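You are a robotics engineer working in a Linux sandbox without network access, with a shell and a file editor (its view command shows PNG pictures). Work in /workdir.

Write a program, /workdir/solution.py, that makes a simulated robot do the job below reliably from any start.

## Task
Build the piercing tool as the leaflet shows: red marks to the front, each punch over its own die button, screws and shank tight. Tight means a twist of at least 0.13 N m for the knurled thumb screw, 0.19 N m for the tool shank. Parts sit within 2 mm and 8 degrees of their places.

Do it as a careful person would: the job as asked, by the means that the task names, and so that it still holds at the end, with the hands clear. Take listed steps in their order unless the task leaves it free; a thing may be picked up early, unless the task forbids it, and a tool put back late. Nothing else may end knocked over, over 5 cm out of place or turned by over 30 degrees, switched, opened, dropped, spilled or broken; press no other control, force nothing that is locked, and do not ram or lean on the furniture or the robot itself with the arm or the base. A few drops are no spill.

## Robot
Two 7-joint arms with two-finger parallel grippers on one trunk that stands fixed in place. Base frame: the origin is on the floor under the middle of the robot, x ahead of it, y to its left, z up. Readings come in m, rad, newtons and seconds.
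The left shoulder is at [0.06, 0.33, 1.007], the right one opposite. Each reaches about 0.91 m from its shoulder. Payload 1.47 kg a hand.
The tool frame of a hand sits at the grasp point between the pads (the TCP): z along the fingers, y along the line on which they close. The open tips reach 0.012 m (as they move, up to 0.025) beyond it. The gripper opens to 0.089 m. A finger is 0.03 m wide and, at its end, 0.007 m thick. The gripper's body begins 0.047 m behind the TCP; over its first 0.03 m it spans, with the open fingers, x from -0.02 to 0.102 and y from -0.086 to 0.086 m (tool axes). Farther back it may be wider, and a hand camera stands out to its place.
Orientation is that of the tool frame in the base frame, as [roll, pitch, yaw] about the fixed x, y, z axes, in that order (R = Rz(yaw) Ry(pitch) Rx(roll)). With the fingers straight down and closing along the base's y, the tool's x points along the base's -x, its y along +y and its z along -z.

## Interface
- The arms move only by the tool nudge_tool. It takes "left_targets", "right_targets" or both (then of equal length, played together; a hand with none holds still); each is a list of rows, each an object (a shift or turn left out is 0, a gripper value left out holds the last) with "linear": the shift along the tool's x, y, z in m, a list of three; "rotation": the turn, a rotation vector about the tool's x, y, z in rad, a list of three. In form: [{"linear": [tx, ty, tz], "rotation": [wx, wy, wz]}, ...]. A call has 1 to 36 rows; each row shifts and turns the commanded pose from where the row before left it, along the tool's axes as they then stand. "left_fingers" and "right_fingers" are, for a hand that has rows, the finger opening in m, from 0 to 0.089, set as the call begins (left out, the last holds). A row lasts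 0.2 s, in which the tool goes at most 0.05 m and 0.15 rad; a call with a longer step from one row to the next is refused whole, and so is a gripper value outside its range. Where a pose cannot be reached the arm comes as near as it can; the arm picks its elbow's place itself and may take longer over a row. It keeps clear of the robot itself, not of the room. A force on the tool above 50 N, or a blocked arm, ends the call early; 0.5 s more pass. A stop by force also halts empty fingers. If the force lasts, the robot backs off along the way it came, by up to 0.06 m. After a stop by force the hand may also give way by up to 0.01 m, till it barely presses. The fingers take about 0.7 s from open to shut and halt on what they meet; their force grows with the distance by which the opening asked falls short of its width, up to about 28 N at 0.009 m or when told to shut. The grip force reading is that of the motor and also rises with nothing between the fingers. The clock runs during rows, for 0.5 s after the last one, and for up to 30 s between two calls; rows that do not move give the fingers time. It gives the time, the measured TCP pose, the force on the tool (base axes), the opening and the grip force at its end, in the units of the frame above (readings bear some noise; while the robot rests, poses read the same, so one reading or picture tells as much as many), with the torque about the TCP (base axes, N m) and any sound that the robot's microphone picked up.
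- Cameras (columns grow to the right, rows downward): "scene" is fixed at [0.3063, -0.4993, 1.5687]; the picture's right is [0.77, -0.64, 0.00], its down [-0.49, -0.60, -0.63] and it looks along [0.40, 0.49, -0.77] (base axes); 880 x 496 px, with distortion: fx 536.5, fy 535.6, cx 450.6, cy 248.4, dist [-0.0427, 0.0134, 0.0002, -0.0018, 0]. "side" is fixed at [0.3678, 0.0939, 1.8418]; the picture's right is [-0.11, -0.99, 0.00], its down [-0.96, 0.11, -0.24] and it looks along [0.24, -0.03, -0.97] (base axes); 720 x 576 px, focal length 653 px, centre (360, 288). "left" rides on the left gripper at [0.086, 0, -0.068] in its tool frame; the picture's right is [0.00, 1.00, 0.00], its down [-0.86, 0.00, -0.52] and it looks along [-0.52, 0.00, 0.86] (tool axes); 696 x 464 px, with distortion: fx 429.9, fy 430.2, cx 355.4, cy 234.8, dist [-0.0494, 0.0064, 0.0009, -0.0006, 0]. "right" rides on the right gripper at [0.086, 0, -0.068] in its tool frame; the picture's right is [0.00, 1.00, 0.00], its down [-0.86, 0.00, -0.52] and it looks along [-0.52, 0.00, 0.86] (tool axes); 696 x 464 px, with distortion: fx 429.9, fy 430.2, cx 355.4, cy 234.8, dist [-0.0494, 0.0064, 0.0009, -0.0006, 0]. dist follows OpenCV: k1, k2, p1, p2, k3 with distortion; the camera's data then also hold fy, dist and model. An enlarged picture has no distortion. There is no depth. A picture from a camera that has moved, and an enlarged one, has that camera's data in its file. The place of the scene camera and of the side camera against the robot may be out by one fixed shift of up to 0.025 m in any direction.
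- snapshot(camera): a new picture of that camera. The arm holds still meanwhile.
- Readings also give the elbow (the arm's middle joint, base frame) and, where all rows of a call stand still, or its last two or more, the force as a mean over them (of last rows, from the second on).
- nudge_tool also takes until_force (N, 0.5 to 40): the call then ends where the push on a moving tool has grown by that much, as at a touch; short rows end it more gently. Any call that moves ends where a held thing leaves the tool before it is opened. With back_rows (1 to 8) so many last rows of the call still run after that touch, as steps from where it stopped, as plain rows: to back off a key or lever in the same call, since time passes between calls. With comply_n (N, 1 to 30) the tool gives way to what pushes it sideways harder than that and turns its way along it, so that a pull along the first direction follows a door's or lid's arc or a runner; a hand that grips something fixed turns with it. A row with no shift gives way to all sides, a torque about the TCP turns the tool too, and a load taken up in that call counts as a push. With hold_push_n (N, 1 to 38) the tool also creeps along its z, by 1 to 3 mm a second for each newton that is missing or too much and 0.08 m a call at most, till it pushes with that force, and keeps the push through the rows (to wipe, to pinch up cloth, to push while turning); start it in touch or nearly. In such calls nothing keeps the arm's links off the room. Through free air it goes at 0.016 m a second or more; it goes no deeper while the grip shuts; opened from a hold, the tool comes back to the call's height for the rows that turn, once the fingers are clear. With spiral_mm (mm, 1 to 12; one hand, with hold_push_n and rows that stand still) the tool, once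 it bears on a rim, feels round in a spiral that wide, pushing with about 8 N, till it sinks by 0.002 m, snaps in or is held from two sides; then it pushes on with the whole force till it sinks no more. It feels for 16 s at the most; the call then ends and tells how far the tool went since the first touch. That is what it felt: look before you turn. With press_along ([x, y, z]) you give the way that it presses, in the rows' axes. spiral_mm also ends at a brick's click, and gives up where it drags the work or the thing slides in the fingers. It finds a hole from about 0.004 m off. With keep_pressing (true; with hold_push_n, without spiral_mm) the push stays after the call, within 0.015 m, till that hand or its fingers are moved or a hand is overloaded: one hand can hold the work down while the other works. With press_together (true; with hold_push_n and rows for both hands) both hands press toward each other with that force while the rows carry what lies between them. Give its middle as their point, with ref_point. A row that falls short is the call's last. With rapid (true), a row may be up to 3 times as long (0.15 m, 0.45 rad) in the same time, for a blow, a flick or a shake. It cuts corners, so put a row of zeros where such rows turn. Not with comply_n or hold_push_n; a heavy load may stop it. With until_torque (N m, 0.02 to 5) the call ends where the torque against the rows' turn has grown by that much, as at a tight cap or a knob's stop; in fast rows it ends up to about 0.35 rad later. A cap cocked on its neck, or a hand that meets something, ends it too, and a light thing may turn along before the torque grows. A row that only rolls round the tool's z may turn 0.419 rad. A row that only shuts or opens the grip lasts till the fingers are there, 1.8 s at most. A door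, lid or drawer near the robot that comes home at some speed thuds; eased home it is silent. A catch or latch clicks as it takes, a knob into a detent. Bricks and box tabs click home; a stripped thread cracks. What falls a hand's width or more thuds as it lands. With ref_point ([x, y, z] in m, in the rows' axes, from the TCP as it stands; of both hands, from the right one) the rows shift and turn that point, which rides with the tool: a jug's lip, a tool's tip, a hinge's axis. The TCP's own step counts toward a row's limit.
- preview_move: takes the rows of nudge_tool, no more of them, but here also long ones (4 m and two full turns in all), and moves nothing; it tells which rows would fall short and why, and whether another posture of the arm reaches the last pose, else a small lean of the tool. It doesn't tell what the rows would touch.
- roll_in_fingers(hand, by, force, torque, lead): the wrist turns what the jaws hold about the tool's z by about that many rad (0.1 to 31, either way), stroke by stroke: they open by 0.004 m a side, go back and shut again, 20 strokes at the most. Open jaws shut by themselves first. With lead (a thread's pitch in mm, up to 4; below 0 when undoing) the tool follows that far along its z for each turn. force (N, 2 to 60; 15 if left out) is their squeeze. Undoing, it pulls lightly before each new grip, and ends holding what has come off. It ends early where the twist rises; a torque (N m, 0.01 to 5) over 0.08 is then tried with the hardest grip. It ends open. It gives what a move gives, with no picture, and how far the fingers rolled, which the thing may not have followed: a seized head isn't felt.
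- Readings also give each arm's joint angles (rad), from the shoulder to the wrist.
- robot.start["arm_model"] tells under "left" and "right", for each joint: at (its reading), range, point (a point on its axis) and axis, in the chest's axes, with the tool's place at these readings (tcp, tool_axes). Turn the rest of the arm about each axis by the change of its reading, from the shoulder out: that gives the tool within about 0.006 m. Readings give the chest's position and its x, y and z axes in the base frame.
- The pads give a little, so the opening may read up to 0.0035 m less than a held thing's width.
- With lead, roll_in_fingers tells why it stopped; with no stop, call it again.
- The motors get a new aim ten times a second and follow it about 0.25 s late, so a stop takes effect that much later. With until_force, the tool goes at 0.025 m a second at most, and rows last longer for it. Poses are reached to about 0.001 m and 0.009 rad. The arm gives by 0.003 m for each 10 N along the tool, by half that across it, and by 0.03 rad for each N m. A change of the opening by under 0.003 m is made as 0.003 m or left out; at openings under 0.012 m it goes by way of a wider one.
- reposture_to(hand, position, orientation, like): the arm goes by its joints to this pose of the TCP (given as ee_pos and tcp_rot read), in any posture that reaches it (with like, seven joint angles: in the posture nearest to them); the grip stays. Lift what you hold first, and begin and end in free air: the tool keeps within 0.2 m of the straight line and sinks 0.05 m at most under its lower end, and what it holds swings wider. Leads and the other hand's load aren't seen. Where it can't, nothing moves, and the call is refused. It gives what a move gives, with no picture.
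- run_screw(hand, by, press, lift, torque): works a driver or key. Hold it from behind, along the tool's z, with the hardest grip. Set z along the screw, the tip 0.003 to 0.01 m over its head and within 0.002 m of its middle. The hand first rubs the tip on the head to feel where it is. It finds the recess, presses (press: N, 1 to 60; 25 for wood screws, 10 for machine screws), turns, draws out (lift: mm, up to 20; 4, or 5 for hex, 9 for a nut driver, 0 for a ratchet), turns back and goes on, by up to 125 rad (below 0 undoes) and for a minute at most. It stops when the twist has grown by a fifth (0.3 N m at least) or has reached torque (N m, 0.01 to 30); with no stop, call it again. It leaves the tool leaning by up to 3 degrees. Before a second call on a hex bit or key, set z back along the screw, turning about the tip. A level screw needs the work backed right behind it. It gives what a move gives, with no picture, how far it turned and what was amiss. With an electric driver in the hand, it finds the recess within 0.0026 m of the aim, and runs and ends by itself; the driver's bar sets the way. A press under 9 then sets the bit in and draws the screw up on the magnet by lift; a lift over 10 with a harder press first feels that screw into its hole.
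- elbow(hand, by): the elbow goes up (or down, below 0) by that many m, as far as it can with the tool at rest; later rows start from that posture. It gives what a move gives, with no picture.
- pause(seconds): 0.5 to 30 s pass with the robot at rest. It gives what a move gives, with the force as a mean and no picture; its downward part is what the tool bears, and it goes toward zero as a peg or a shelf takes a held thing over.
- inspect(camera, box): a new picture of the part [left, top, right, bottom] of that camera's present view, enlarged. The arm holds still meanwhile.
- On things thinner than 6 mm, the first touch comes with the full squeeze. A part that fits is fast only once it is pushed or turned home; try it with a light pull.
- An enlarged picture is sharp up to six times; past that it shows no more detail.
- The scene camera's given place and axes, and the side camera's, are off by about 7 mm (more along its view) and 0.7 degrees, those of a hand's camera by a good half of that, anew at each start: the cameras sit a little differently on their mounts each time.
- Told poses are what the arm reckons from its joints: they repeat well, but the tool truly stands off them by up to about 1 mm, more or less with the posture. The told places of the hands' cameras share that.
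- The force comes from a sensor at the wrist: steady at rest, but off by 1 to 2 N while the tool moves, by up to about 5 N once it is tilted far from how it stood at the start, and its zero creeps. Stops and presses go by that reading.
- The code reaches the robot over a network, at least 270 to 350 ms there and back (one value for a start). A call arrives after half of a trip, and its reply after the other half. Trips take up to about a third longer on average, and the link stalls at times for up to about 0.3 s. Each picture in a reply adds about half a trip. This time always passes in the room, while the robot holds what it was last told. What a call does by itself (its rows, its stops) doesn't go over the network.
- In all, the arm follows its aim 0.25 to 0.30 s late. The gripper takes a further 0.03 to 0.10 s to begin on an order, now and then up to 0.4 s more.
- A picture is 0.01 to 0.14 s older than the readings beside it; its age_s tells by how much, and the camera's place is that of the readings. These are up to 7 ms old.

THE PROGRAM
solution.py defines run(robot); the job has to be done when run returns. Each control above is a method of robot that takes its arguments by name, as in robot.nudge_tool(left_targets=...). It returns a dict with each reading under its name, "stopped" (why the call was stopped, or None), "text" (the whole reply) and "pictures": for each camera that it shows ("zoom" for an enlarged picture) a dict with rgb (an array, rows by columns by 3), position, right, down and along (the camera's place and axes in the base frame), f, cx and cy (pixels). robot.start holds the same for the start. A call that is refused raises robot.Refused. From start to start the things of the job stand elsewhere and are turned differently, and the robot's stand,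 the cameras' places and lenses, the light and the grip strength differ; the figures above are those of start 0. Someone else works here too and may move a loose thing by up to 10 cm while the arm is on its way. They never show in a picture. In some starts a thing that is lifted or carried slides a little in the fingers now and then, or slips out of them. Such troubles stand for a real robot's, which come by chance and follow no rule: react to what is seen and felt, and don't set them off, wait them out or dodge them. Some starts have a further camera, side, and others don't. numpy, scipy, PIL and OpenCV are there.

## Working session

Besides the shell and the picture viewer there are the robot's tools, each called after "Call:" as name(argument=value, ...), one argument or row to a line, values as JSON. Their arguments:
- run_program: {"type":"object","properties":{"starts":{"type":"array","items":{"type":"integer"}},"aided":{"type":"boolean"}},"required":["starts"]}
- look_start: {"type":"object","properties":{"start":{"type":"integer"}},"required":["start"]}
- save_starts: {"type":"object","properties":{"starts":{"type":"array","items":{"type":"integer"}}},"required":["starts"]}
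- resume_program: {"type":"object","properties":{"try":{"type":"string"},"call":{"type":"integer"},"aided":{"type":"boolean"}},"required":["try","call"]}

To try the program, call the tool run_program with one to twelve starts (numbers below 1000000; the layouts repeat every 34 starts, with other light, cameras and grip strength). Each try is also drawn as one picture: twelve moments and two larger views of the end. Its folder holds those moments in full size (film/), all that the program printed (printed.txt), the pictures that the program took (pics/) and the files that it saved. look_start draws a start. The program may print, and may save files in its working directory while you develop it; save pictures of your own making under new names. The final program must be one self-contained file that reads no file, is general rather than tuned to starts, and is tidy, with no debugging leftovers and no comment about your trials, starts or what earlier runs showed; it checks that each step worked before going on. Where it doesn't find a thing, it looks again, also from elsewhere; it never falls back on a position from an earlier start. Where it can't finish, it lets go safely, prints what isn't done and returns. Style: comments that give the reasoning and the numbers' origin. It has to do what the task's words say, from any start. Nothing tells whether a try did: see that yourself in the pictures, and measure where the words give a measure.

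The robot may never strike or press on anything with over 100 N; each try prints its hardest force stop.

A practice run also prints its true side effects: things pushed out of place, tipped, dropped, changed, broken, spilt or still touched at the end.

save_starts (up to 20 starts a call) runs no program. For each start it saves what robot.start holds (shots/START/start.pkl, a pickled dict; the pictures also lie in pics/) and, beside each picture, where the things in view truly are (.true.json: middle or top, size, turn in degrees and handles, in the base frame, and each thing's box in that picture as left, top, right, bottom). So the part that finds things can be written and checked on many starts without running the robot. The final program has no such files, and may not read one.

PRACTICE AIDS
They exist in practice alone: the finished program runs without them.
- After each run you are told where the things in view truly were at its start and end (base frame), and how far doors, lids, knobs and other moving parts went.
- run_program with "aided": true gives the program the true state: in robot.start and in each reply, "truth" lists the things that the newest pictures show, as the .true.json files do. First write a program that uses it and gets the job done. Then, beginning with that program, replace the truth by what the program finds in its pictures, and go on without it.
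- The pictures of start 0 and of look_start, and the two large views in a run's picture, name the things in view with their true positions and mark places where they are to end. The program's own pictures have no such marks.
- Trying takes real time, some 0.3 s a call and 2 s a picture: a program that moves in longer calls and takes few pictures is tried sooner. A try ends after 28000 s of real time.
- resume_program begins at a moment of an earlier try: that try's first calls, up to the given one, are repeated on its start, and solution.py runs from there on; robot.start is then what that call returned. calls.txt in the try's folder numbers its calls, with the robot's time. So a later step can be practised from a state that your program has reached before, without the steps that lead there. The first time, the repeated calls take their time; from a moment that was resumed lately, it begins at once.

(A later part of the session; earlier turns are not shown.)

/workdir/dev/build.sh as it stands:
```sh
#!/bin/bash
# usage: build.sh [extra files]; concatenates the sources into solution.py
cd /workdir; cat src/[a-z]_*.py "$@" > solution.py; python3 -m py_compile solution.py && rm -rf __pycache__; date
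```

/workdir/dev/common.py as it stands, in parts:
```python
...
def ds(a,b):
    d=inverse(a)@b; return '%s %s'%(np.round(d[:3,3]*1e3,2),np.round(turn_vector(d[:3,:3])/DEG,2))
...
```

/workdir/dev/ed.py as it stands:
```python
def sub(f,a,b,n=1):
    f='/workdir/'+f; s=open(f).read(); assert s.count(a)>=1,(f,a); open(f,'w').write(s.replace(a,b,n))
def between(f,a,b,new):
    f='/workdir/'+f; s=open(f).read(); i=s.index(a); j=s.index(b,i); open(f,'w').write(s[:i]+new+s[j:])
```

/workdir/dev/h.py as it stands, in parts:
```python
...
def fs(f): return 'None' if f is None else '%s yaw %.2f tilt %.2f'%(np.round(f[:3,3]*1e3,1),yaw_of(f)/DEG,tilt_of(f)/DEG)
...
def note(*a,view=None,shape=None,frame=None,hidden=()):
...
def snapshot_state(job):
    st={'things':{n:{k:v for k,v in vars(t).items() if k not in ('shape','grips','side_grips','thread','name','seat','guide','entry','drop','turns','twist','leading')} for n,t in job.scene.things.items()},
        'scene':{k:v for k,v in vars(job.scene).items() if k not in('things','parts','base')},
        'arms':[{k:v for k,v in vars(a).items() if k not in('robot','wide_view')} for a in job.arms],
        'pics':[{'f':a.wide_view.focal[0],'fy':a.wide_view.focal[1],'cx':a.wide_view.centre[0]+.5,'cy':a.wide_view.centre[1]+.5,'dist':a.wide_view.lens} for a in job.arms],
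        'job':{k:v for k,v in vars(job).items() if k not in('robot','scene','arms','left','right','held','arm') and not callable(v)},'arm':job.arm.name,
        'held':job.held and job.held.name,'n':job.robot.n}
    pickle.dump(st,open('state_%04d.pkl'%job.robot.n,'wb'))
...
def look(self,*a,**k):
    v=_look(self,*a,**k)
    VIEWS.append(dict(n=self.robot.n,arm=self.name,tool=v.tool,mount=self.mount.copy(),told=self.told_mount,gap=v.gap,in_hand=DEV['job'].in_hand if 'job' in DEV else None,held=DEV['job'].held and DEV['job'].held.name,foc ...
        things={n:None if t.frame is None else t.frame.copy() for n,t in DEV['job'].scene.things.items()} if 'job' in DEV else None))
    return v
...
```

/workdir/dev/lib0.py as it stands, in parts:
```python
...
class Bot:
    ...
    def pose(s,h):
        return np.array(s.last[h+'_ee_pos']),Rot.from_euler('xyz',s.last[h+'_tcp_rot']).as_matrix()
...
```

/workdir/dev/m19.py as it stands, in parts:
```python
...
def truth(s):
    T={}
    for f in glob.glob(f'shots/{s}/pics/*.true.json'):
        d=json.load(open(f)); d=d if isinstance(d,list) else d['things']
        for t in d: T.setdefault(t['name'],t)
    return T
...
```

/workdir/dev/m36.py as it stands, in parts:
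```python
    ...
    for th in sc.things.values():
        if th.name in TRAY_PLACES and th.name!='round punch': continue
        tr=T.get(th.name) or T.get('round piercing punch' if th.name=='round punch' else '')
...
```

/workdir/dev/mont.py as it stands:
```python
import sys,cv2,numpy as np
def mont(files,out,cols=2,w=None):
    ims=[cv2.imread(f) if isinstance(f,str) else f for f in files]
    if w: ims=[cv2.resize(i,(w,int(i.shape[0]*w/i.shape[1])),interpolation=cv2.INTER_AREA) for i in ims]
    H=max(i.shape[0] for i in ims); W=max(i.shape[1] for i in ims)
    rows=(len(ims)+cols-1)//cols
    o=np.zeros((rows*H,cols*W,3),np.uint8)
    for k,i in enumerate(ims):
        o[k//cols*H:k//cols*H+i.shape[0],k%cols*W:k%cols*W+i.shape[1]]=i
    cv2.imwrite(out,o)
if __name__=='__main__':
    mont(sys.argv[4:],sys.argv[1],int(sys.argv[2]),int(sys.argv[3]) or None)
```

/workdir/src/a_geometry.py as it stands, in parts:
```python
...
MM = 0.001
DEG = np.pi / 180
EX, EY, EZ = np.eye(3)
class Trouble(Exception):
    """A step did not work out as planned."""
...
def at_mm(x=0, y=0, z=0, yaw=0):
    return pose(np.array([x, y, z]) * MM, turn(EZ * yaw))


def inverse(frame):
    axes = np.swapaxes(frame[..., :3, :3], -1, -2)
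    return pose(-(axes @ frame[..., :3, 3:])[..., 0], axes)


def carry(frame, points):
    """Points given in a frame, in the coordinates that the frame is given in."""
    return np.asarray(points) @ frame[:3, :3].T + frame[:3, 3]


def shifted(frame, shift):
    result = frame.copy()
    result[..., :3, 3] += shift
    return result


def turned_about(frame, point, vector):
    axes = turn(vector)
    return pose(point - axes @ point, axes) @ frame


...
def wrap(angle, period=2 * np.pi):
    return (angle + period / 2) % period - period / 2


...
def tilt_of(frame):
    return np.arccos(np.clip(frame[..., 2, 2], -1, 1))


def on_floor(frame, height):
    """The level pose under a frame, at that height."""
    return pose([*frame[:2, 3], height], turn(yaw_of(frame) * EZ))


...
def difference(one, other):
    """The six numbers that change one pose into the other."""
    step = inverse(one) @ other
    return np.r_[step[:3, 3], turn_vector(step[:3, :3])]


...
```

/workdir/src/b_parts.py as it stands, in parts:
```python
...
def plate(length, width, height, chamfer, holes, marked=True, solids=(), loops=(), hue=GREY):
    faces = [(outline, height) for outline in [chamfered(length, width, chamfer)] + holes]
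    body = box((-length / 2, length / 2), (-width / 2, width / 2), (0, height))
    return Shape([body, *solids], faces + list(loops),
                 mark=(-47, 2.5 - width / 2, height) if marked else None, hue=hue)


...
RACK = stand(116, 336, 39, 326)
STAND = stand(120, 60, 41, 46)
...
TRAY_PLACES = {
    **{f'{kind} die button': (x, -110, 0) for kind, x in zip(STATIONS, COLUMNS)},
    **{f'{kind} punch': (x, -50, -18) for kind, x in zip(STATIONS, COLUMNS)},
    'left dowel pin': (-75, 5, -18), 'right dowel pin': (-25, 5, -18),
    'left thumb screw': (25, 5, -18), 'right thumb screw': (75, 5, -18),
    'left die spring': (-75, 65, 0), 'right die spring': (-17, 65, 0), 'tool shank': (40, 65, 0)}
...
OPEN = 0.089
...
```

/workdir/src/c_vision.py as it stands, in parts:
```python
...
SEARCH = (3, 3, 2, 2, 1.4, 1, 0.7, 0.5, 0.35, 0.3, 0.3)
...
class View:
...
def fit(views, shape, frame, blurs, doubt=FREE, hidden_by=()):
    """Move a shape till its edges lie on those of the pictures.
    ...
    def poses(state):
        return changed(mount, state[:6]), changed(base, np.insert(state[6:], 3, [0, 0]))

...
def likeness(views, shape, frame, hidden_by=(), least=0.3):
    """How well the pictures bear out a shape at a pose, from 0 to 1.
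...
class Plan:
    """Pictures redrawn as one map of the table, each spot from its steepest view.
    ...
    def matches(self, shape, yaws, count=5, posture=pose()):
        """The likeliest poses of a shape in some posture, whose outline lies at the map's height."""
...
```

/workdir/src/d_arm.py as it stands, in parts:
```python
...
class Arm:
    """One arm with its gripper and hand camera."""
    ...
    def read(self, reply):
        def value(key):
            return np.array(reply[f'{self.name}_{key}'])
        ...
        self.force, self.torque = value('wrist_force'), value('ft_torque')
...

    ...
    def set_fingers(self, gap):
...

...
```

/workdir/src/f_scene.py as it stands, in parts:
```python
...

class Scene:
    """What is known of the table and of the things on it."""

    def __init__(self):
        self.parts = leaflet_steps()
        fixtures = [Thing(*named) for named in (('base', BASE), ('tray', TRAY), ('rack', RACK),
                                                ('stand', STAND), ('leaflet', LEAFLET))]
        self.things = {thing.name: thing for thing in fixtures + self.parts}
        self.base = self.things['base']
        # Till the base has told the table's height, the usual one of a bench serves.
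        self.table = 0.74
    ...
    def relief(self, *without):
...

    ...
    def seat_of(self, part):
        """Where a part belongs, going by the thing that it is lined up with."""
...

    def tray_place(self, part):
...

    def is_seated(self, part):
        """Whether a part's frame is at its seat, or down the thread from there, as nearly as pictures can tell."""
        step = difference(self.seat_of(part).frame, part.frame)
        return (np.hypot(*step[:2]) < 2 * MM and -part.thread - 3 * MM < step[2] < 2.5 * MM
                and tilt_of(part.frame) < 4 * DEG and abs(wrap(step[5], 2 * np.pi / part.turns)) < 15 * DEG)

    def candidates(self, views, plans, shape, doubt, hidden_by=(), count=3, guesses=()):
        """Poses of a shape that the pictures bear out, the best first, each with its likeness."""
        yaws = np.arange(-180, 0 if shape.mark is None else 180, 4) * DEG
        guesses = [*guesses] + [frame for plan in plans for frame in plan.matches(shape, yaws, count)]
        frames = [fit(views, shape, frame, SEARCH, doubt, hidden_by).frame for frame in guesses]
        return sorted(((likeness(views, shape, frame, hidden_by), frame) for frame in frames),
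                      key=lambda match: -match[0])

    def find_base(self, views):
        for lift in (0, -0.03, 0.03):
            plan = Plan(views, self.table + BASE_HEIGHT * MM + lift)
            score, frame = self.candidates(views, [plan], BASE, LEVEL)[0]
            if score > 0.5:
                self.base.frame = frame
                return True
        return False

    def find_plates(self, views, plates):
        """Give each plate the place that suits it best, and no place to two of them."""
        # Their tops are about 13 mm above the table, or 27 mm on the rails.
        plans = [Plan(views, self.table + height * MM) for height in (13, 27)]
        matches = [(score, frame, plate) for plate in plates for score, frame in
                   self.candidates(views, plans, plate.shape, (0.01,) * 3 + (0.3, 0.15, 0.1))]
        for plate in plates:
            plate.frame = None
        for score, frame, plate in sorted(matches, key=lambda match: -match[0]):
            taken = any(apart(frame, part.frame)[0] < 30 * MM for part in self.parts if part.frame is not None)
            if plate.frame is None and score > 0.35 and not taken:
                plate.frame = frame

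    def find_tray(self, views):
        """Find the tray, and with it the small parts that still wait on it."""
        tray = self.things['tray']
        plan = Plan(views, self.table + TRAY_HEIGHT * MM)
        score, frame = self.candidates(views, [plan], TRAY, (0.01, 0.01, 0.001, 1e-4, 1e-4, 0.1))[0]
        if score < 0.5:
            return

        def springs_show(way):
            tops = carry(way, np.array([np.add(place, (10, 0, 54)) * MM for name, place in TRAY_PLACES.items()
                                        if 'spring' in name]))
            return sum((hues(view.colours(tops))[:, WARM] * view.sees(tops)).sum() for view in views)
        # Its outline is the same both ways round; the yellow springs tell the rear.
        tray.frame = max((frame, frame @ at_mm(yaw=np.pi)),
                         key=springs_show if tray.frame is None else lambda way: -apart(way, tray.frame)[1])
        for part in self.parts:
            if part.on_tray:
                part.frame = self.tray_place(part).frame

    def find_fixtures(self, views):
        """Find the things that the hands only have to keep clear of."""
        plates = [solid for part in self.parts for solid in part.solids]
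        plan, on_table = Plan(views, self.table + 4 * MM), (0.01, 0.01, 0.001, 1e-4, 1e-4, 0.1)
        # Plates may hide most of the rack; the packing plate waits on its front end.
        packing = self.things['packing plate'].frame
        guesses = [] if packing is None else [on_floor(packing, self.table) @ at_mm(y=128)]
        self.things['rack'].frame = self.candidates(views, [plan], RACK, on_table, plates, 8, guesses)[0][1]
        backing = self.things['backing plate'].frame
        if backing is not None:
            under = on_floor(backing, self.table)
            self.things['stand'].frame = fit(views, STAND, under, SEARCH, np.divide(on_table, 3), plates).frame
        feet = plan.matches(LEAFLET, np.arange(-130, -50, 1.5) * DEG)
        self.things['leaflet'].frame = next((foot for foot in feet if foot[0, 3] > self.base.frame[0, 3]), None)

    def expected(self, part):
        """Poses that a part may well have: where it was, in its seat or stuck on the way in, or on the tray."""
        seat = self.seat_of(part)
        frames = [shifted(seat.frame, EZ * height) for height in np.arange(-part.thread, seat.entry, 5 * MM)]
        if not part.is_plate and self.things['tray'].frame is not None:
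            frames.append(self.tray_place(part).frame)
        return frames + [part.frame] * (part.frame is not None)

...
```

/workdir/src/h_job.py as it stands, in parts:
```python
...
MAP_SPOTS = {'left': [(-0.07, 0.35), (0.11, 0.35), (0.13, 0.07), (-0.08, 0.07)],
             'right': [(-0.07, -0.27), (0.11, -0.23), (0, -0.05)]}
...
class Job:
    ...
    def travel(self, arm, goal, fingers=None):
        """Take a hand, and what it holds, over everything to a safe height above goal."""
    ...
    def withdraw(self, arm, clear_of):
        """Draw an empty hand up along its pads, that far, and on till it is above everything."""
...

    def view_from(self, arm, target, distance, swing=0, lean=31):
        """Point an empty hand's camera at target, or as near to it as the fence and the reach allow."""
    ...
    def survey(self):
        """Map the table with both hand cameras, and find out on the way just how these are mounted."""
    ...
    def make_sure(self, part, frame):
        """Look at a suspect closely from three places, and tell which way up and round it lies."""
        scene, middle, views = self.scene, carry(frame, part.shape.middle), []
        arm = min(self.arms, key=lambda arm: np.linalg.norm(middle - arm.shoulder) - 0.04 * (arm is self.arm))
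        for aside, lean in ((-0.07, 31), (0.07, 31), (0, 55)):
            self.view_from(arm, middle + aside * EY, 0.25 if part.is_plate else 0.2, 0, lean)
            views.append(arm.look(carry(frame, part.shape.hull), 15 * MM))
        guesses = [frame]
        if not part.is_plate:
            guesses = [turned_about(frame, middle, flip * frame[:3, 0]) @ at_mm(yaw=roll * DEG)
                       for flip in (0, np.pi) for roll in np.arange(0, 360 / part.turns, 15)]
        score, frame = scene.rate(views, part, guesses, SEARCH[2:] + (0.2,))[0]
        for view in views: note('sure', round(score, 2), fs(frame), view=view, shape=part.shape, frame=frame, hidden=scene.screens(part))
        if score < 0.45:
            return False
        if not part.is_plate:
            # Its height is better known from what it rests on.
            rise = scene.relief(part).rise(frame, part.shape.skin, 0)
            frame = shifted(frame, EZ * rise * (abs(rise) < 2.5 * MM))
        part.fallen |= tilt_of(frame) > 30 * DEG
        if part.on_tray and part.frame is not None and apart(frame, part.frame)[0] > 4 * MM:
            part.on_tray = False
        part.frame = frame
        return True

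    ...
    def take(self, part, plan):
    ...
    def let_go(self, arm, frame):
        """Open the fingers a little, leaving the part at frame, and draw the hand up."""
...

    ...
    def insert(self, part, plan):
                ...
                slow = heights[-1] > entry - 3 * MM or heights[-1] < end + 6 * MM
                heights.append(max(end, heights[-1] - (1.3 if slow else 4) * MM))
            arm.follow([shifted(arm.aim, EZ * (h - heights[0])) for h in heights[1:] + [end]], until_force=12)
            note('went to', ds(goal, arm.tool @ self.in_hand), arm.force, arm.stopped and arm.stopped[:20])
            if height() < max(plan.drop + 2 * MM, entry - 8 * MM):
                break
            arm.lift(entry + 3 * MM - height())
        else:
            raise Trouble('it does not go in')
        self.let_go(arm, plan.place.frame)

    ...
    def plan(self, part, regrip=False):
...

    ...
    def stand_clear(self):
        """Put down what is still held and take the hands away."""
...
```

View /workdir/v/s_10.png

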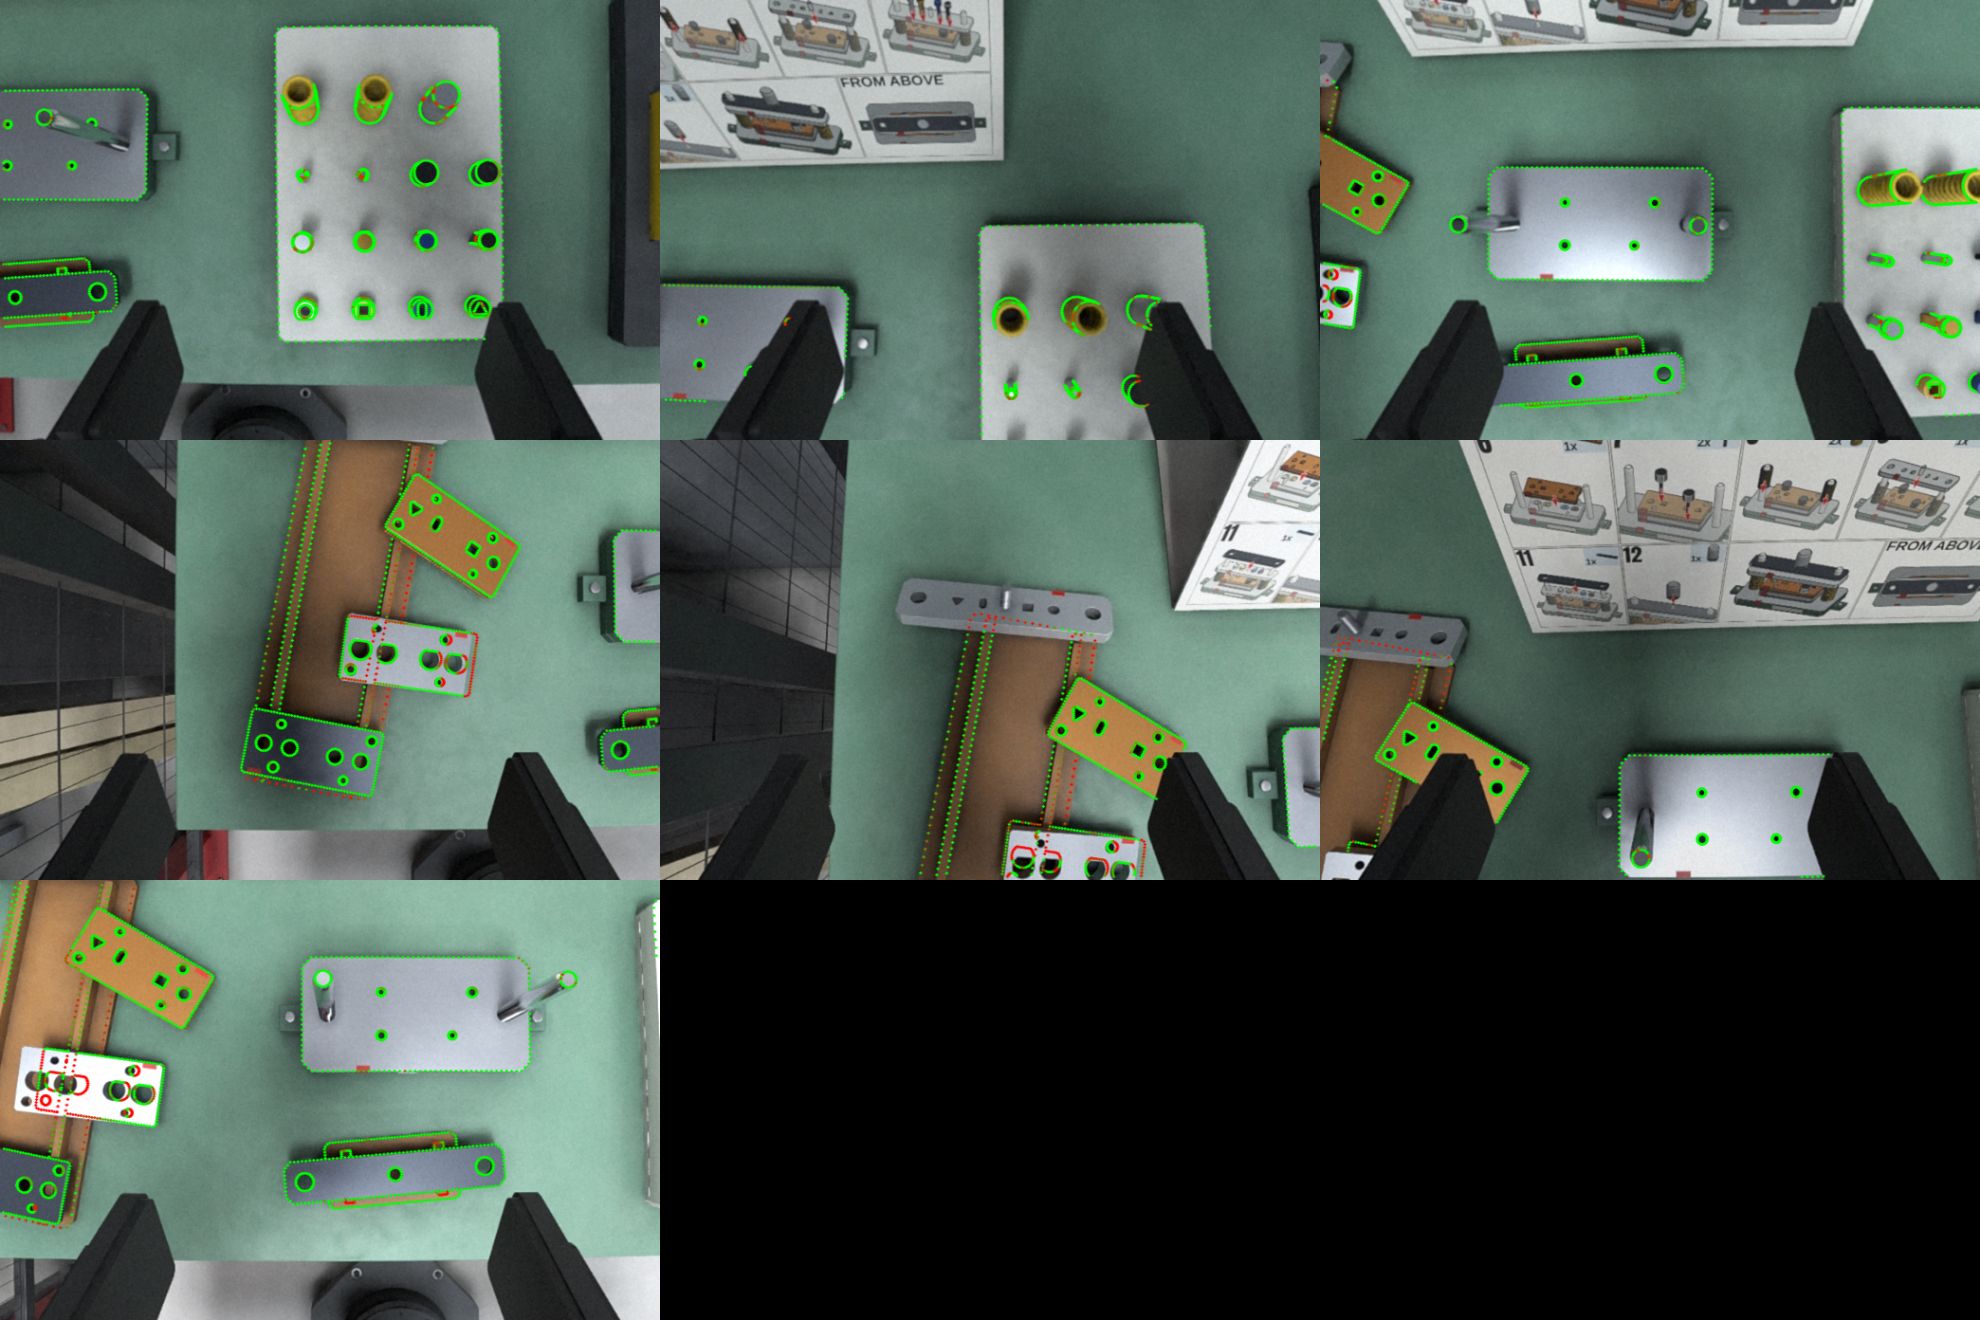

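```bash
cd /workdir; python3 - <<'E'
exec(open('dev/ed.py').read())
between('src/f_scene.py','    def candidates(','    def find_base','''    def candidates(self, views, plans, shape, doubt, hidden_by=(), count=3, guesses=(), starts=(pose(),)):
        """Poses of a shape that the pictures bear out, the best first, each with its likeness."""
        yaws = np.arange(-180, 0 if shape.mark is None else 180, 4) * DEG
        guesses = [*guesses] + [frame for plan in plans for frame in plan.matches(shape, yaws, count)]
        frames = [fit(views, shape, frame @ start, SEARCH, doubt, hidden_by).frame
                  for frame, start in product(guesses, starts)]
        return sorted(((likeness(views, shape, frame, hidden_by), frame) for frame in frames),
                      key=lambda match: -match[0])

''')
sub('src/f_scene.py','''self.candidates(views, plans, plate.shape, (0.01,) * 3 + (0.3, 0.15, 0.1))]''','''self.candidates(views, plans, plate.shape, (0.01,) * 3 + (0.3, 0.15, 0.1), starts=LEANS)]''')
sub('src/f_scene.py','''

class Scene:''','''# A plate may lean on a rail with a long side or with one end; its top is about 10 mm over its origin.
LEANS = [turned_about(pose(), EZ * 10 * MM, lean * DEG) for lean in (0 * EX, 22 * EX, -22 * EX, 11 * EY, -11 * EY)]
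# The doubt about what stands flat on the table.
ON_TABLE = (0.01, 0.01, 1e-5, 1e-5, 1e-5, 0.1)


class Scene:''')
sub('src/f_scene.py',"TRAY, (0.01, 0.01, 0.001, 1e-4, 1e-4, 0.1))[0]","TRAY, ON_TABLE)[0]")
between('src/f_scene.py',"        plan, on_table = Plan(","        feet = plan",'''        plan = Plan(views, self.table + 6 * MM)
        # Plates may hide most of the rack; the packing plate waits on its front end.
        packing = self.things['packing plate'].frame
        guesses = [] if packing is None else [on_floor(packing, self.table) @ at_mm(y=128)]
        guesses += [on_floor(frame, self.table) for frame in plan.matches(RACK, np.arange(-180, 0, 4) * DEG, 6)]
        self.things['rack'].frame = self.candidates(views, [], RACK, ON_TABLE, plates, guesses=guesses,
                                                    starts=[at_mm(x) for x in (0, -5, 5)])[0][1]
        backing = self.things['backing plate'].frame
        if backing is not None:
            under = on_floor(backing, self.table)
            self.things['stand'].frame = fit(views, STAND, under, SEARCH, np.divide(ON_TABLE, 3), plates).frame
''')
sub('dev/m36.py',"    ims=[]\n","    print('   packing on rack',ds(sc.things['rack'].frame,sc.things['packing plate'].frame),'backing on stand',ds(sc.things['stand'].frame,sc.things['backing plate'].frame))\n    ims=[]\n")
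sub('dev/m36.py',"if th.name in TRAY_PLACES and th.name!='round punch': continue","if th.name in TRAY_PLACES and th.name!='round punch' or th.name in ('base','tray','stand'): continue")
E
export OMP_NUM_THREADS=1; python3 dev/m36.py runs/037_start{5,10,9,6} > v/a.txt & sleep 20; python3 dev/m36.py runs/037_start{7,8,11,15}; wait; cat v/a.txt
```

```text
runs/037_start7 47s
   rack [714.8 339.7 739.3] yaw -86.43 tilt 0.00 
   leaflet [904.5   6.5 745.3] yaw -95.50 tilt 0.00 
   packing plate [586.8 331.3 756.2] yaw -86.28 tilt 0.62 d [-0.2  0.3 -1.8] yaw -0.3 true tilt 0
   die plate [657.5 191.6 737.6] yaw -82.26 tilt 0.53 d [-0.4 -0.4 -1.9] yaw -0.3 true tilt 0
   stripper plate [784.3 210.2 738.3] yaw 166.23 tilt 0.86 d [ 0.3  0.2 -1.7] yaw 0.2 true tilt 0
   punch holder [924.3 360.  742.3] yaw 14.08 tilt 2.39 d [ 0.  -0.2 -1.7] yaw 0.1 true tilt 2
   round punch [ 664.6 -176.4  745.3] yaw -99.46 tilt 0.00 d [ 1.6 -0.4 -0.7] yaw -0.5 true tilt 0
   backing plate [575.2 -11.5 755.4] yaw -74.39 tilt 1.43 d [ 1.1 -0.5 -2.6] yaw -0.4 true tilt 0
   packing on rack [   0.45 -128.25   16.91] [0.52 0.33 0.15] backing on stand [ 0.4  -0.28 16.14] [ 1.43 -0.1   0.01]
runs/037_start8 48s
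   rack [679.2 407.7 738.9] yaw -98.82 tilt 0.00 
   leaflet [918.5  86.5 744.9] yaw -89.50 tilt 0.00 
   packing plate [553.8 426.1 756. ] yaw -98.44 tilt 1.09 d [ 0.8 -0.9 -2. ] yaw -0.4 true tilt 0
   die plate [638.7 414.1 755.8] yaw -98.32 tilt 0.23 d [ 0.8  0.1 -1.7] yaw -0.3 true tilt 0
   stripper plate [891.7 411.5 738.3] yaw 89.69 tilt 0.97 d [ 0.6 -0.6 -1.7] yaw -0.3 true tilt 0
   punch holder [740.8 467.6 753.1] yaw 74.68 tilt 8.30 d [ 1.3 -1.  -1.1] yaw -0.3 true tilt 9
   round punch [ 655.  -128.2  744.9] yaw -83.84 tilt 0.00 d [-0.  -0.2 -1.1] yaw 0.2 true tilt 0
   backing plate [562.2 100.9 756.6] yaw -82.34 tilt 1.81 d [ 1.1 -0.2 -1.4] yaw -0.3 true tilt 0
   packing on rack [   1.03 -126.68   17.06] [0.95 0.54 0.38] backing on stand [-0.19  0.35 17.72] [1.78 0.32 0.02]
runs/037_start11 50s
   rack [725.  361.8 739.1] yaw -105.38 tilt 0.00 
   leaflet [916.5  24.5 745.1] yaw -97.00 tilt 0.00 
   packing plate [602.7 395.1 754.9] yaw -105.47 tilt 0.43 d [-0.3  0.2 -3.1] yaw -0.5 true tilt 0
   die plate [703.6 193.1 737.5] yaw -22.16 tilt 0.28 d [-0.4  0.1 -2. ] yaw -0.2 true tilt 0
   stripper plate [795.6 435.7 745.9] yaw -43.67 tilt 11.28 d [-0.1 -0.2 -3.2] yaw 0.3 true tilt 11
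   punch holder [827.1 147.4 738.6] yaw 90.52 tilt 1.92 d [-0.4  0.7 -1.4] yaw 0.5 true tilt 0
   round punch [ 630.1 -209.3  745.1] yaw -95.48 tilt 0.00 d [ 2.1  0.7 -0.9] yaw 0.5 true tilt 0
   backing plate [572.3   8.2 754.5] yaw -119.21 tilt 3.07 d [ 0.1  0.3 -3.6] yaw -0.2 true tilt 0
   packing on rack [   0.29 -126.76   15.79] [ 0.39 -0.17 -0.09] backing on stand [ 0.67 -0.59 15.31] [3.06 0.31 0.02]
runs/037_start15 68s
   rack [667.7 316.8 738.5] yaw -90.70 tilt 0.00 
   leaflet [882.5  12.5 744.5] yaw -89.50 tilt 0.00 
   packing plate [541.  319.7 756.7] yaw -91.17 tilt 1.41 d [-0.1 -0.3 -1.3] yaw -0.2 true tilt 0
   die plate [800.6 207.3 741. ] yaw 65.59 tilt 3.00 d [ 0.4 -0.  -2.5] yaw -0.4 true tilt 3
   stripper plate [662.1 134.5 737.5] yaw 20.95 tilt 0.74 d [ 0.  -0.4 -2.5] yaw -0.1 true tilt 0
   punch holder [760.7 389.7 751.6] yaw 47.15 tilt 9.10 d [-0.2  0.3 -1.6] yaw 0.2 true tilt 9
   round punch [ 641.6 -205.6  744.5] yaw -96.79 tilt 0.00 d [-2.4  0.4 -1.5] yaw 0.2 true tilt 0
   backing plate [544.  -18.8 756.3] yaw -95.87 tilt 1.38 d [-0.1  0.2 -1.7] yaw 0.1 true tilt 0
   packing on rack [  -1.39 -126.79   18.22] [ 0.55  1.29 -0.48] backing on stand [-0.17 -0.51 17.81] [ 1.31 -0.44 -0.8 ]
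runs/037_start5 46s
   rack [734.5 362.6 739.1] yaw -88.06 tilt 0.00 
   leaflet [916.5 -77.5 745.1] yaw -82.00 tilt 0.00 
   packing plate [597.2 359.3 756.1] yaw -88.66 tilt 0.71 d [ 0.2 -0.7 -1.9] yaw 0.3 true tilt 0
   die plate [682.9 361.6 756.2] yaw -88.58 tilt 1.02 d [ 0.  -0.4 -1.3] yaw 0.4 true tilt 0
   stripper plate [783.3 309.4 753.5] yaw -61.58 tilt 14.01 d [ 0.3 -1.1 -1.7] yaw 0.4 true tilt 14
   punch holder [891.6 405.  752.1] yaw -97.69 tilt 26.70 d [ 0.2 -1.5 -1.7] yaw 0.3 true tilt 25
   round punch [ 677.9 -165.8  745.1] yaw -116.25 tilt 0.00 d [-0.1  1.2 -0.9] yaw 0.7 true tilt 0
   backing plate [588.8 134.5 758.7] yaw -106.84 tilt 3.19 d [ 0.6 -0.4  0.7] yaw 0.2 true tilt 0
   packing on rack [  -1.28 -137.28   17.05] [ 0.66 -0.26 -0.6 ] backing on stand [ 0.34 -0.03 19.68] [ 3.19  0.02 -0.15]
runs/037_start10 66s
   rack [695.  424.8 739. ] yaw -100.97 tilt 0.00 
   leaflet [874.5  58.5 745. ] yaw -88.00 tilt 0.00 
   packing plate [564.3 449.2 754.6] yaw -100.99 tilt 1.63 d [-0.6 -0.8 -3.4] yaw 0.0 true tilt 0
   die plate [648.4 369.  751.6] yaw 82.26 tilt 13.08 d [-0.8 -0.4 -2. ] yaw 0.3 true tilt 13
   stripper plate [753.4 325.4 748.1] yaw 59.71 tilt 9.37 d [ 0.1 -0.5 -3. ] yaw 0.7 true tilt 10
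   punch holder [865.  421.1 748.4] yaw 84.33 tilt 29.00 d [ 0.2 -0.7 -2.7] yaw 0.3 true tilt 28
   round punch [ 625.6 -164.3  745. ] yaw -88.86 tilt 0.00 d [-0.4  0.7 -1. ] yaw 0.1 true tilt 0
   backing plate [571.3  99.9 756.4] yaw -85.27 tilt 0.57 d [-0.7 -0.1 -1.6] yaw -0.3 true tilt 0
   packing on rack [   0.83 -133.     15.53] [-1.6  -0.31 -0.02] backing on stand [-0.4   0.01 17.41] [-0.57  0.04  0.01]
runs/037_start9 58s
   rack [790.9 311.9 739.1] yaw -95.89 tilt 0.00 
   leaflet [900.5 -65.5 745.1] yaw -80.50 tilt 0.00 
   packing plate [664.4 326.  755.4] yaw -96.07 tilt 0.93 d [ 1.4 -0.  -2.6] yaw -0.1 true tilt 0
   die plate [749.9 317.4 755.8] yaw -96.05 tilt 0.97 d [ 0.9  0.3 -1.7] yaw -0.0 true tilt 0
   stripper plate [818.9 276.7 755. ] yaw -95.14 tilt 10.83 d [ 1.1  0.8 -2.2] yaw -0.1 true tilt 11
   punch holder [741.7 120.5 743.6] yaw 179.92 tilt 13.16 d [ 0.8 -0.6 -1.8] yaw -0.1 true tilt 14
   round punch [ 647.1 -187.6  745.1] yaw -94.72 tilt 0.00 d [ 0.1 -0.6 -0.9] yaw 0.3 true tilt 0
   backing plate [562.8  31.2 756.8] yaw -87.97 tilt 1.89 d [ 0.7 -0.7 -1.2] yaw 0.0 true tilt 0
   packing on rack [  -1.04 -127.21   16.24] [ 0.84  0.42 -0.19] backing on stand [-0.11 -1.13 17.72] [ 1.82 -0.5  -0.24]
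runs/037_start6 79s
   rack [695.8 300.4 739.4] yaw -76.59 tilt 0.00 
   leaflet [936.5  34.5 745.4] yaw -91.00 tilt 0.00 
   packing plate [572.7 271.1 756.9] yaw -76.79 tilt 0.41 d [ 0.7 -0.9 -1.1] yaw 0.2 true tilt 0
   die plate [703.1 209.4 752.7] yaw -55.31 tilt 4.92 d [-1.  -0.1 -1.9] yaw -0.3 true tilt 4
   stripper plate [816.3  75.3 738.7] yaw 104.02 tilt 2.52 d [ 0.   0.3 -1.3] yaw 0.0 true tilt 0
   punch holder [893.9 390.5 742.8] yaw -135.81 tilt 2.68 d [-0.3 -0.7 -1.3] yaw 0.2 true tilt 3
   round punch [ 629.9 -229.9  745.4] yaw -68.21 tilt 0.00 d [ 0.9  1.1 -0.6] yaw -0.2 true tilt 0
   backing plate [556.2  35.5 756. ] yaw -76.22 tilt 0.27 d [ 0.2  0.5 -2. ] yaw -0.2 true tilt 0
   packing on rack [  -0.07 -126.53   17.52] [ 0.34 -0.22 -0.21] backing on stand [ 0.33 -0.1  16.58] [-0.2  -0.18  0.02]
```

```bash
cd /workdir; python3 dev/mont.py v/a.png 3 660 shots/{10,5,9,6,8,15}/pics/000_scene.png
```

```text
(no output)
```

View /workdir/v/a.png

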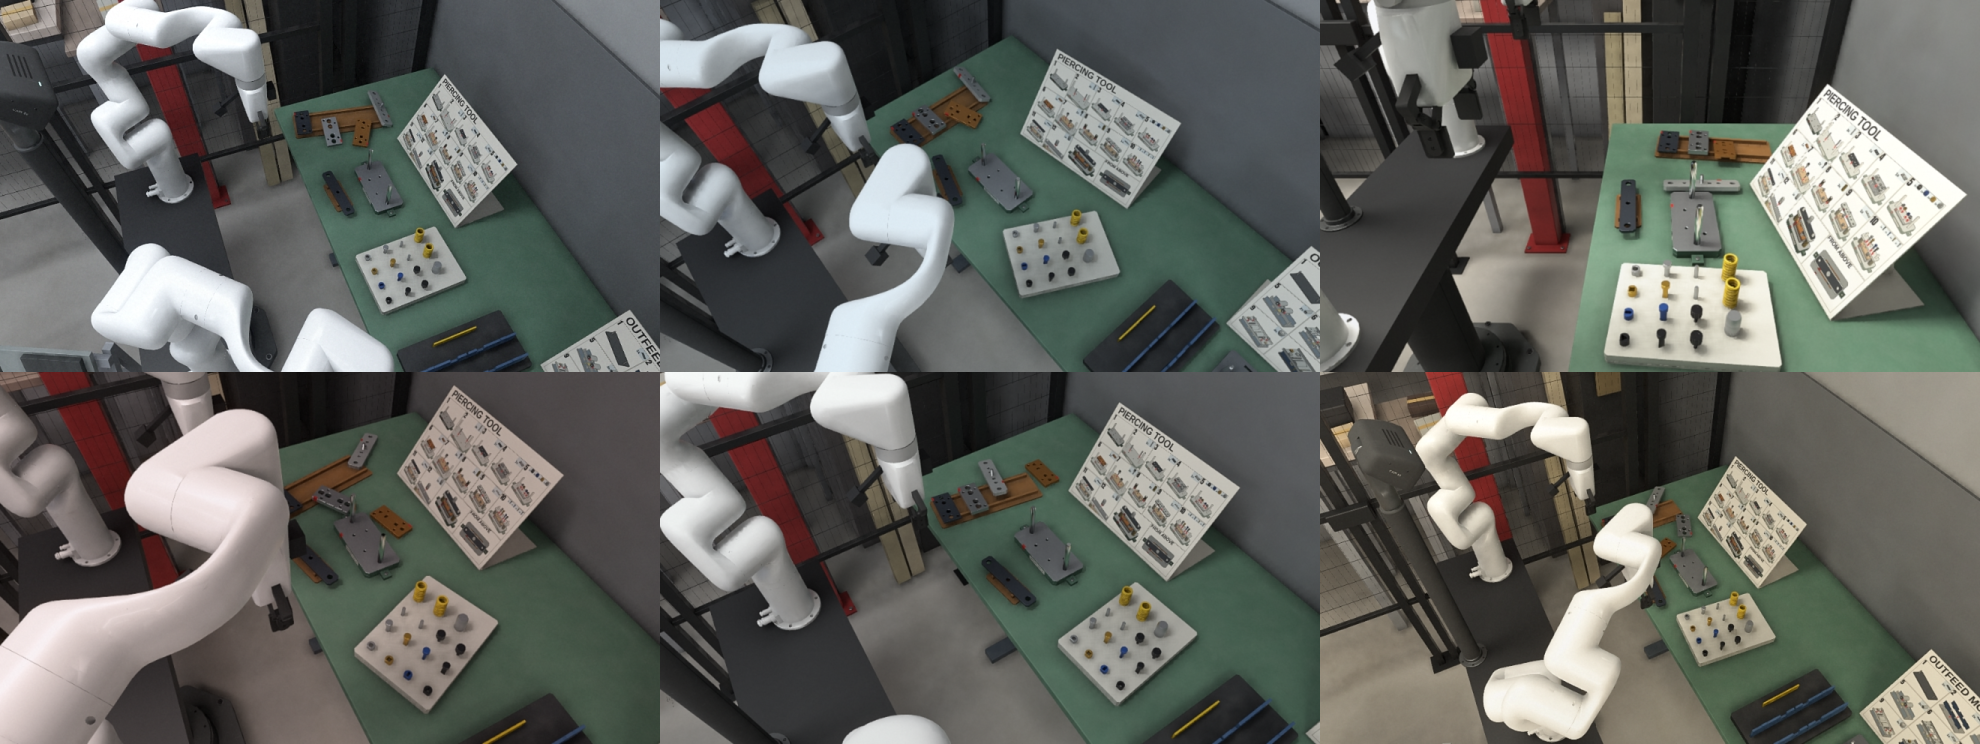

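```bash
cd /workdir; python3 - <<'E'
exec(open('dev/ed.py').read())
between('src/f_scene.py','    def is_seated(','    def candidates(','''    def is_seated(self, part):
        """Whether a part's frame is at its seat, or down the thread from there, as nearly as pictures can tell."""
        step = difference(self.seat_of(part).frame, part.frame)
        return (np.hypot(*step[:2]) < 3 * MM and -part.thread - 3 * MM < step[2] < 3 * MM
                and tilt_of(part.frame) < 4 * DEG and abs(wrap(step[5], 2 * np.pi / part.turns)) < 15 * DEG)

    def settled(self, part, frame):
        """A small part's pose, with what a picture tells poorly taken from the hole or the ground that bears it."""
        for place in [self.seat_of(part)] + [self.tray_place(part)] * (self.things['tray'].frame is not None):
            x, y, z = carry(inverse(place.frame), carry(frame, part.shape.middle)) - part.shape.middle
            if np.hypot(x, y) < 3 * MM and z < place.entry - 3 * MM and tilt_of(frame) < 8 * DEG:
                return place.frame @ pose([x, y, max(z, -part.thread)])
        rise = self.relief(part).rise(frame, part.shape.skin, 0)
        return shifted(frame, EZ * rise * (abs(rise) < 2.5 * MM))

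''')
sub('src/f_scene.py',"[self.seat_of(part)] + [self.tray_place(part)] * (self.things['tray'].frame is not None):","self.places(part):")
sub('src/f_scene.py','''    def is_seated(''','''    def places(self, part):
        """Its seat, and its place on the tray if it has one."""
        on_tray = not part.is_plate and self.things['tray'].frame is not None
        return [self.seat_of(part)] + ([self.tray_place(part)] if on_tray else [])

    def is_seated(''')
between('src/f_scene.py','''        seat = self.seat_of(part)
        frames = [shifted''','''        return frames + [part.frame]''','''        frames = [shifted(place.frame, EZ * height) for place in self.places(part)
                  for height in np.arange(-part.thread, place.entry + MM, 5 * MM)]
''')
between('src/h_job.py','''        if not part.is_plate:
            # Its height is better''','''        part.fallen |=''','''        if not part.is_plate:
            frame = scene.settled(part, frame)
''')
sub('src/h_job.py','''            raise Trouble('it does not go in')
        self.let_go(arm, plan.place.frame)''','''            raise Trouble('it does not go in')
        self.let_go(arm, goal)''')
E
grep -n "def expected" -A8 src/f_scene.py
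cat >> dev/h.py <<'E'
CHAOS={'arm':False,'rng':np.random.default_rng(1)}
_follow=Arm.follow
def follow(self,poses,fingers=None,**o):
    if CHAOS['arm'] and self.load and len(poses)>8 and not o:
        CHAOS['arm']=False; k=int(CHAOS['rng'].integers(2,len(poses)-2)); load=self.load
        _follow(self,poses[:k]); self.load=None
        _follow(self,poses[k:k+2],fingers=max(load+8*MM,0.013)); note('DROP at',k,len(poses),fs(self.tool))
        self.load=load; return _follow(self,[self.aim],fingers=0)
    return _follow(self,poses,fingers,**o)
Arm.follow=follow
def truth_note(job,name):
    t=job.robot.truth.get(name.replace('left ','').replace('right ','')) or job.robot.truth.get(name)
    note('truth',name,t and (t['centre'],t['yaw'],t['tilt']))
E
cat > dev/e13.py <<'E'
@guarded
def run(job):
    job.survey(); sc=job.scene; snapshot_state(job)
    CHAOS['rng']=np.random.default_rng(int(sc.things['tray'].frame[0,3]*1e5))
    def sweep(tag):
        for arm in job.arms:
            for spot in MAP_SPOTS[arm.name][-3:]:
                job.view_from(arm,np.r_[sc.base.frame[:2,3]+spot,sc.table],0.33); note('sweep',view=arm.look())
        pickle.dump(job.robot.truth,open('truth_%d.pkl'%job.robot.n,'wb'))
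    for part in sc.parts:
        if part.is_plate: continue
        part.guide='base'
        try:
            plan=job.plan(part); job.take(part,plan); CHAOS['arm']=True
            job.travel(plan.arm,shifted(plan.place.frame,EZ*plan.place.entry)@inverse(job.in_hand))
        except Trouble as e: note(part.name,e)
        CHAOS['arm']=False; job.held=None; job.arm.load=None; part.frame=None; part.on_tray=False
        job.arm.set_fingers(OPEN); job.withdraw(job.arm,0.03)
    sweep(0); snapshot_state(job); job.stand_clear()
E
dev/build.sh dev/h.py dev/e13.py
```

```text
138:    def expected(self, part):
139-        """Poses that a part may well have: where it was, in its seat or stuck on the way in, or on the tray."""
140-        frames = [shifted(place.frame, EZ * height) for place in self.places(part)
141-                  for height in np.arange(-part.thread, place.entry + MM, 5 * MM)]
142-        return frames + [part.frame] * (part.frame is not None)
143-
144-    def rate(self, views, part, guesses, blurs):
145-        """Fit a part from each guess. Returns scores and poses, the best first.
146-
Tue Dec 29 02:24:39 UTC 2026
```

Call:
run_program(
  starts=[35,41],
  aided=true,
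)

```text
start 35: the program ran to its end; ended at 487 s after 258 calls; force stops 0; side effects: die button round on the floor; picture: runs/038_start35/film.png
truly, at the start (base frame, m): packing plate middle [0.606, 0.338, 0.761], turned -82.0 degrees; die plate middle [0.716, 0.183, 0.751], turned -15.0 degrees; stripper plate middle [0.692, 0.391, 0.764], turned 72.0 degrees; punch holder middle [0.86, 0.43, 0.773], turned -91.0 degrees; backing plate middle [0.592, 0.109, 0.762], turned -79.0 degrees; round die button middle [0.585, -0.17, 0.77], turned -94.0 degrees; round punch middle [0.644, -0.174, 0.772], turned -94.0 degrees; square die button middle [0.581, -0.22, 0.77], turned -94.0 degrees; square punch middle [0.64, -0.224, 0.772], turned -94.0 degrees; oblong die button middle [0.577, -0.27, 0.77], turned -94.0 degrees; oblong punch middle [0.636, -0.274, 0.772], turned -94.0 degrees; triangular die button middle [0.574, -0.319, 0.77], turned -94.0 degrees; triangular punch middle [0.633, -0.324, 0.772], turned -94.0 degrees; dowel pin middle [0.699, -0.178, 0.769], turned -94.0 degrees; die spring middle [0.758, -0.183, 0.792], turned -94.0 degrees; dowel pin middle [0.695, -0.228, 0.769], turned -94.0 degrees
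truly, at the end (base frame, m): packing plate middle [0.606, 0.338, 0.761], turned -82.0 degrees; die plate middle [0.716, 0.183, 0.751], turned -15.0 degrees; stripper plate middle [0.692, 0.391, 0.764], turned 72.0 degrees; punch holder middle [0.86, 0.43, 0.773], turned -91.0 degrees; backing plate middle [0.592, 0.109, 0.762], turned -79.0 degrees; round die button middle [0.606, 0.218, 0.008], turned 13.0 degrees; round punch middle [0.644, -0.174, 0.772], turned -89.0 degrees; square die button middle [0.605, -0.172, 0.773], turned 1.0 degrees; square punch middle [0.63, -0.26, 0.77], turned 158.0 degrees; oblong die button middle [0.576, -0.186, 0.772], turned -43.0 degrees; oblong punch middle [0.571, 0.021, 0.746], turned -67.0 degrees; triangular die button middle [0.603, -0.19, 0.77], turned 0.0 degrees; triangular punch middle [0.666, -0.201, 0.771], turned 148.0 degrees; dowel pin middle [0.699, -0.178, 0.769], turned -83.0 degrees; die spring middle [0.768, -0.075, 0.752], turned -42.0 degrees; dowel pin middle [0.729, -0.029, 0.786], turned -53.0 degrees

start 41: the program ran to its end; ended at 505 s after 257 calls; force stops 0; side effects: none; picture: runs/038_start41/film.png
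truly, at the start (base frame, m): packing plate middle [0.587, 0.331, 0.761], turned -86.0 degrees; die plate middle [0.658, 0.192, 0.746], turned -82.0 degrees; stripper plate middle [0.784, 0.21, 0.746], turned 166.0 degrees; punch holder middle [0.925, 0.36, 0.761], turned 14.0 degrees; backing plate middle [0.574, -0.011, 0.762], turned -74.0 degrees; round die button middle [0.605, -0.166, 0.77], turned -99.0 degrees; round punch middle [0.663, -0.176, 0.772], turned -99.0 degrees; square die button middle [0.597, -0.215, 0.77], turned -99.0 degrees; square punch middle [0.655, -0.225, 0.772], turned -99.0 degrees; oblong die button middle [0.588, -0.265, 0.77], turned -99.0 degrees; oblong punch middle [0.647, -0.274, 0.772], turned -99.0 degrees; triangular die button middle [0.58, -0.314, 0.77], turned -99.0 degrees; triangular punch middle [0.638, -0.324, 0.772], turned -99.0 degrees; dowel pin middle [0.717, -0.185, 0.769], turned -99.0 degrees; die spring middle [0.776, -0.194, 0.792], turned -99.0 degrees; dowel pin middle [0.709, -0.234, 0.769], turned -99.0 degrees
truly, at the end (base frame, m): packing plate middle [0.587, 0.331, 0.761], turned -86.0 degrees; die plate middle [0.658, 0.192, 0.746], turned -82.0 degrees; stripper plate middle [0.784, 0.21, 0.746], turned 166.0 degrees; punch holder middle [0.925, 0.36, 0.761], turned 14.0 degrees; backing plate middle [0.574, -0.011, 0.762], turned -75.0 degrees; round die button middle [0.61, -0.152, 0.77], turned -60.0 degrees; round punch middle [0.692, 0.022, 0.769], turned -53.0 degrees; square die button middle [0.652, -0.022, 0.748], turned 107.0 degrees; square punch middle [0.756, -0.101, 0.746], turned 97.0 degrees; oblong die button middle [0.633, -0.007, 0.748], turned -120.0 degrees; oblong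 punch middle [0.646, -0.274, 0.772], turned -100.0 degrees; triangular die button middle [0.737, -0.152, 0.748], turned 100.0 degrees; triangular punch middle [0.718, -0.119, 0.746], turned 76.0 degrees; dowel pin middle [0.618, 0.009, 0.744], turned 175.0 degrees; die spring middle [0.776, -0.194, 0.792], turned -112.0 degrees; dowel pin middle [0.731, -0.041, 0.785], turned -128.0 degrees
```

```bash
cd /workdir; for r in 35 41; do grep -E "DROP|not|slipped|no " runs/038_start$r/log.txt | cut -c1-100 | grep -v slipped; done; python3 dev/mont.py v/a.png 3 660 runs/038_start35/n*sweep.jpg runs/038_start41/n*sweep.jpg
```

```text
50 DROP at 2 16 [ 691.4 -182.9  894.7] yaw 15.85 tilt 159.86
65 DROP at 13 16 [722.7  -8.2 903. ] yaw -50.26 tilt 135.14
80 DROP at 20 26 [650.5  23.5 887.4] yaw 43.53 tilt 141.26
93 DROP at 7 17 [ 638.7 -100.5  885.5] yaw 27.65 tilt 159.98
107 DROP at 2 17 [ 573.6 -266.4  886.9] yaw -44.23 tilt 150.06
121 DROP at 8 18 [ 637.4 -161.8  886.8] yaw -42.19 tilt 139.64
135 DROP at 9 18 [ 705.3 -112.7  929.7] yaw 27.80 tilt 154.87
149 DROP at 11 19 [ 685.  -101.3  928.1] yaw 8.85 tilt 165.18
162 DROP at 2 17 [ 747.8 -183.4  903.6] yaw -4.29 tilt 155.00
176 DROP at 10 15 [706.1 -60.9 946.5] yaw 19.58 tilt 159.88
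189 DROP at 4 18 [ 640.6 -168.4  921.1] yaw 18.04 tilt 144.84
202 DROP at 3 17 [ 635.7 -228.5  919.2] yaw 25.44 tilt 160.04
215 DROP at 13 17 [704.4  -4.  933.9] yaw 30.04 tilt 164.69
228 DROP at 8 19 [ 665.  -200.4  925.9] yaw 67.26 tilt 160.14
241 DROP at 5 17 [ 736.6 -234.9  890.9] yaw 26.74 tilt 164.99
49 DROP at 12 16 [685.8  45.2 903.9] yaw 29.78 tilt 160.01
62 DROP at 13 17 [720.1 -10.7 918.7] yaw -39.78 tilt 139.97
76 DROP at 5 15 [ 622.8 -111.2  884.5] yaw 32.82 tilt 135.07
91 DROP at 11 17 [697.   18.1 886. ] yaw 28.89 tilt 160.10
106 DROP at 13 17 [708.6  12.1 885.2] yaw -29.90 tilt 149.97
120 DROP at 13 18 [699.6 -17.5 928.3] yaw -40.38 tilt 134.96
135 DROP at 2 19 [ 694.3 -284.2  908. ] yaw 20.97 tilt 155.01
148 DROP at 3 18 [ 686.8 -332.4  916. ] yaw 0.63 tilt 165.14
161 DROP at 3 18 [ 761.5 -183.8  905.3] yaw 1.22 tilt 150.01
174 DROP at 2 15 [ 759.  -252.8  904.3] yaw 10.58 tilt 159.89
187 DROP at 13 18 [704.   40.5 921. ] yaw 72.87 tilt 145.11
201 DROP at 5 17 [ 656.1 -194.7  920.4] yaw 21.45 tilt 159.74
214 DROP at 3 17 [ 640.9 -276.   919.5] yaw 20.61 tilt 165.15
227 DROP at 12 19 [695.2 -77.  964.9] yaw 58.35 tilt 160.04
240 DROP at 8 17 [ 729.6 -141.8  890.6] yaw 25.23 tilt 165.19
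```

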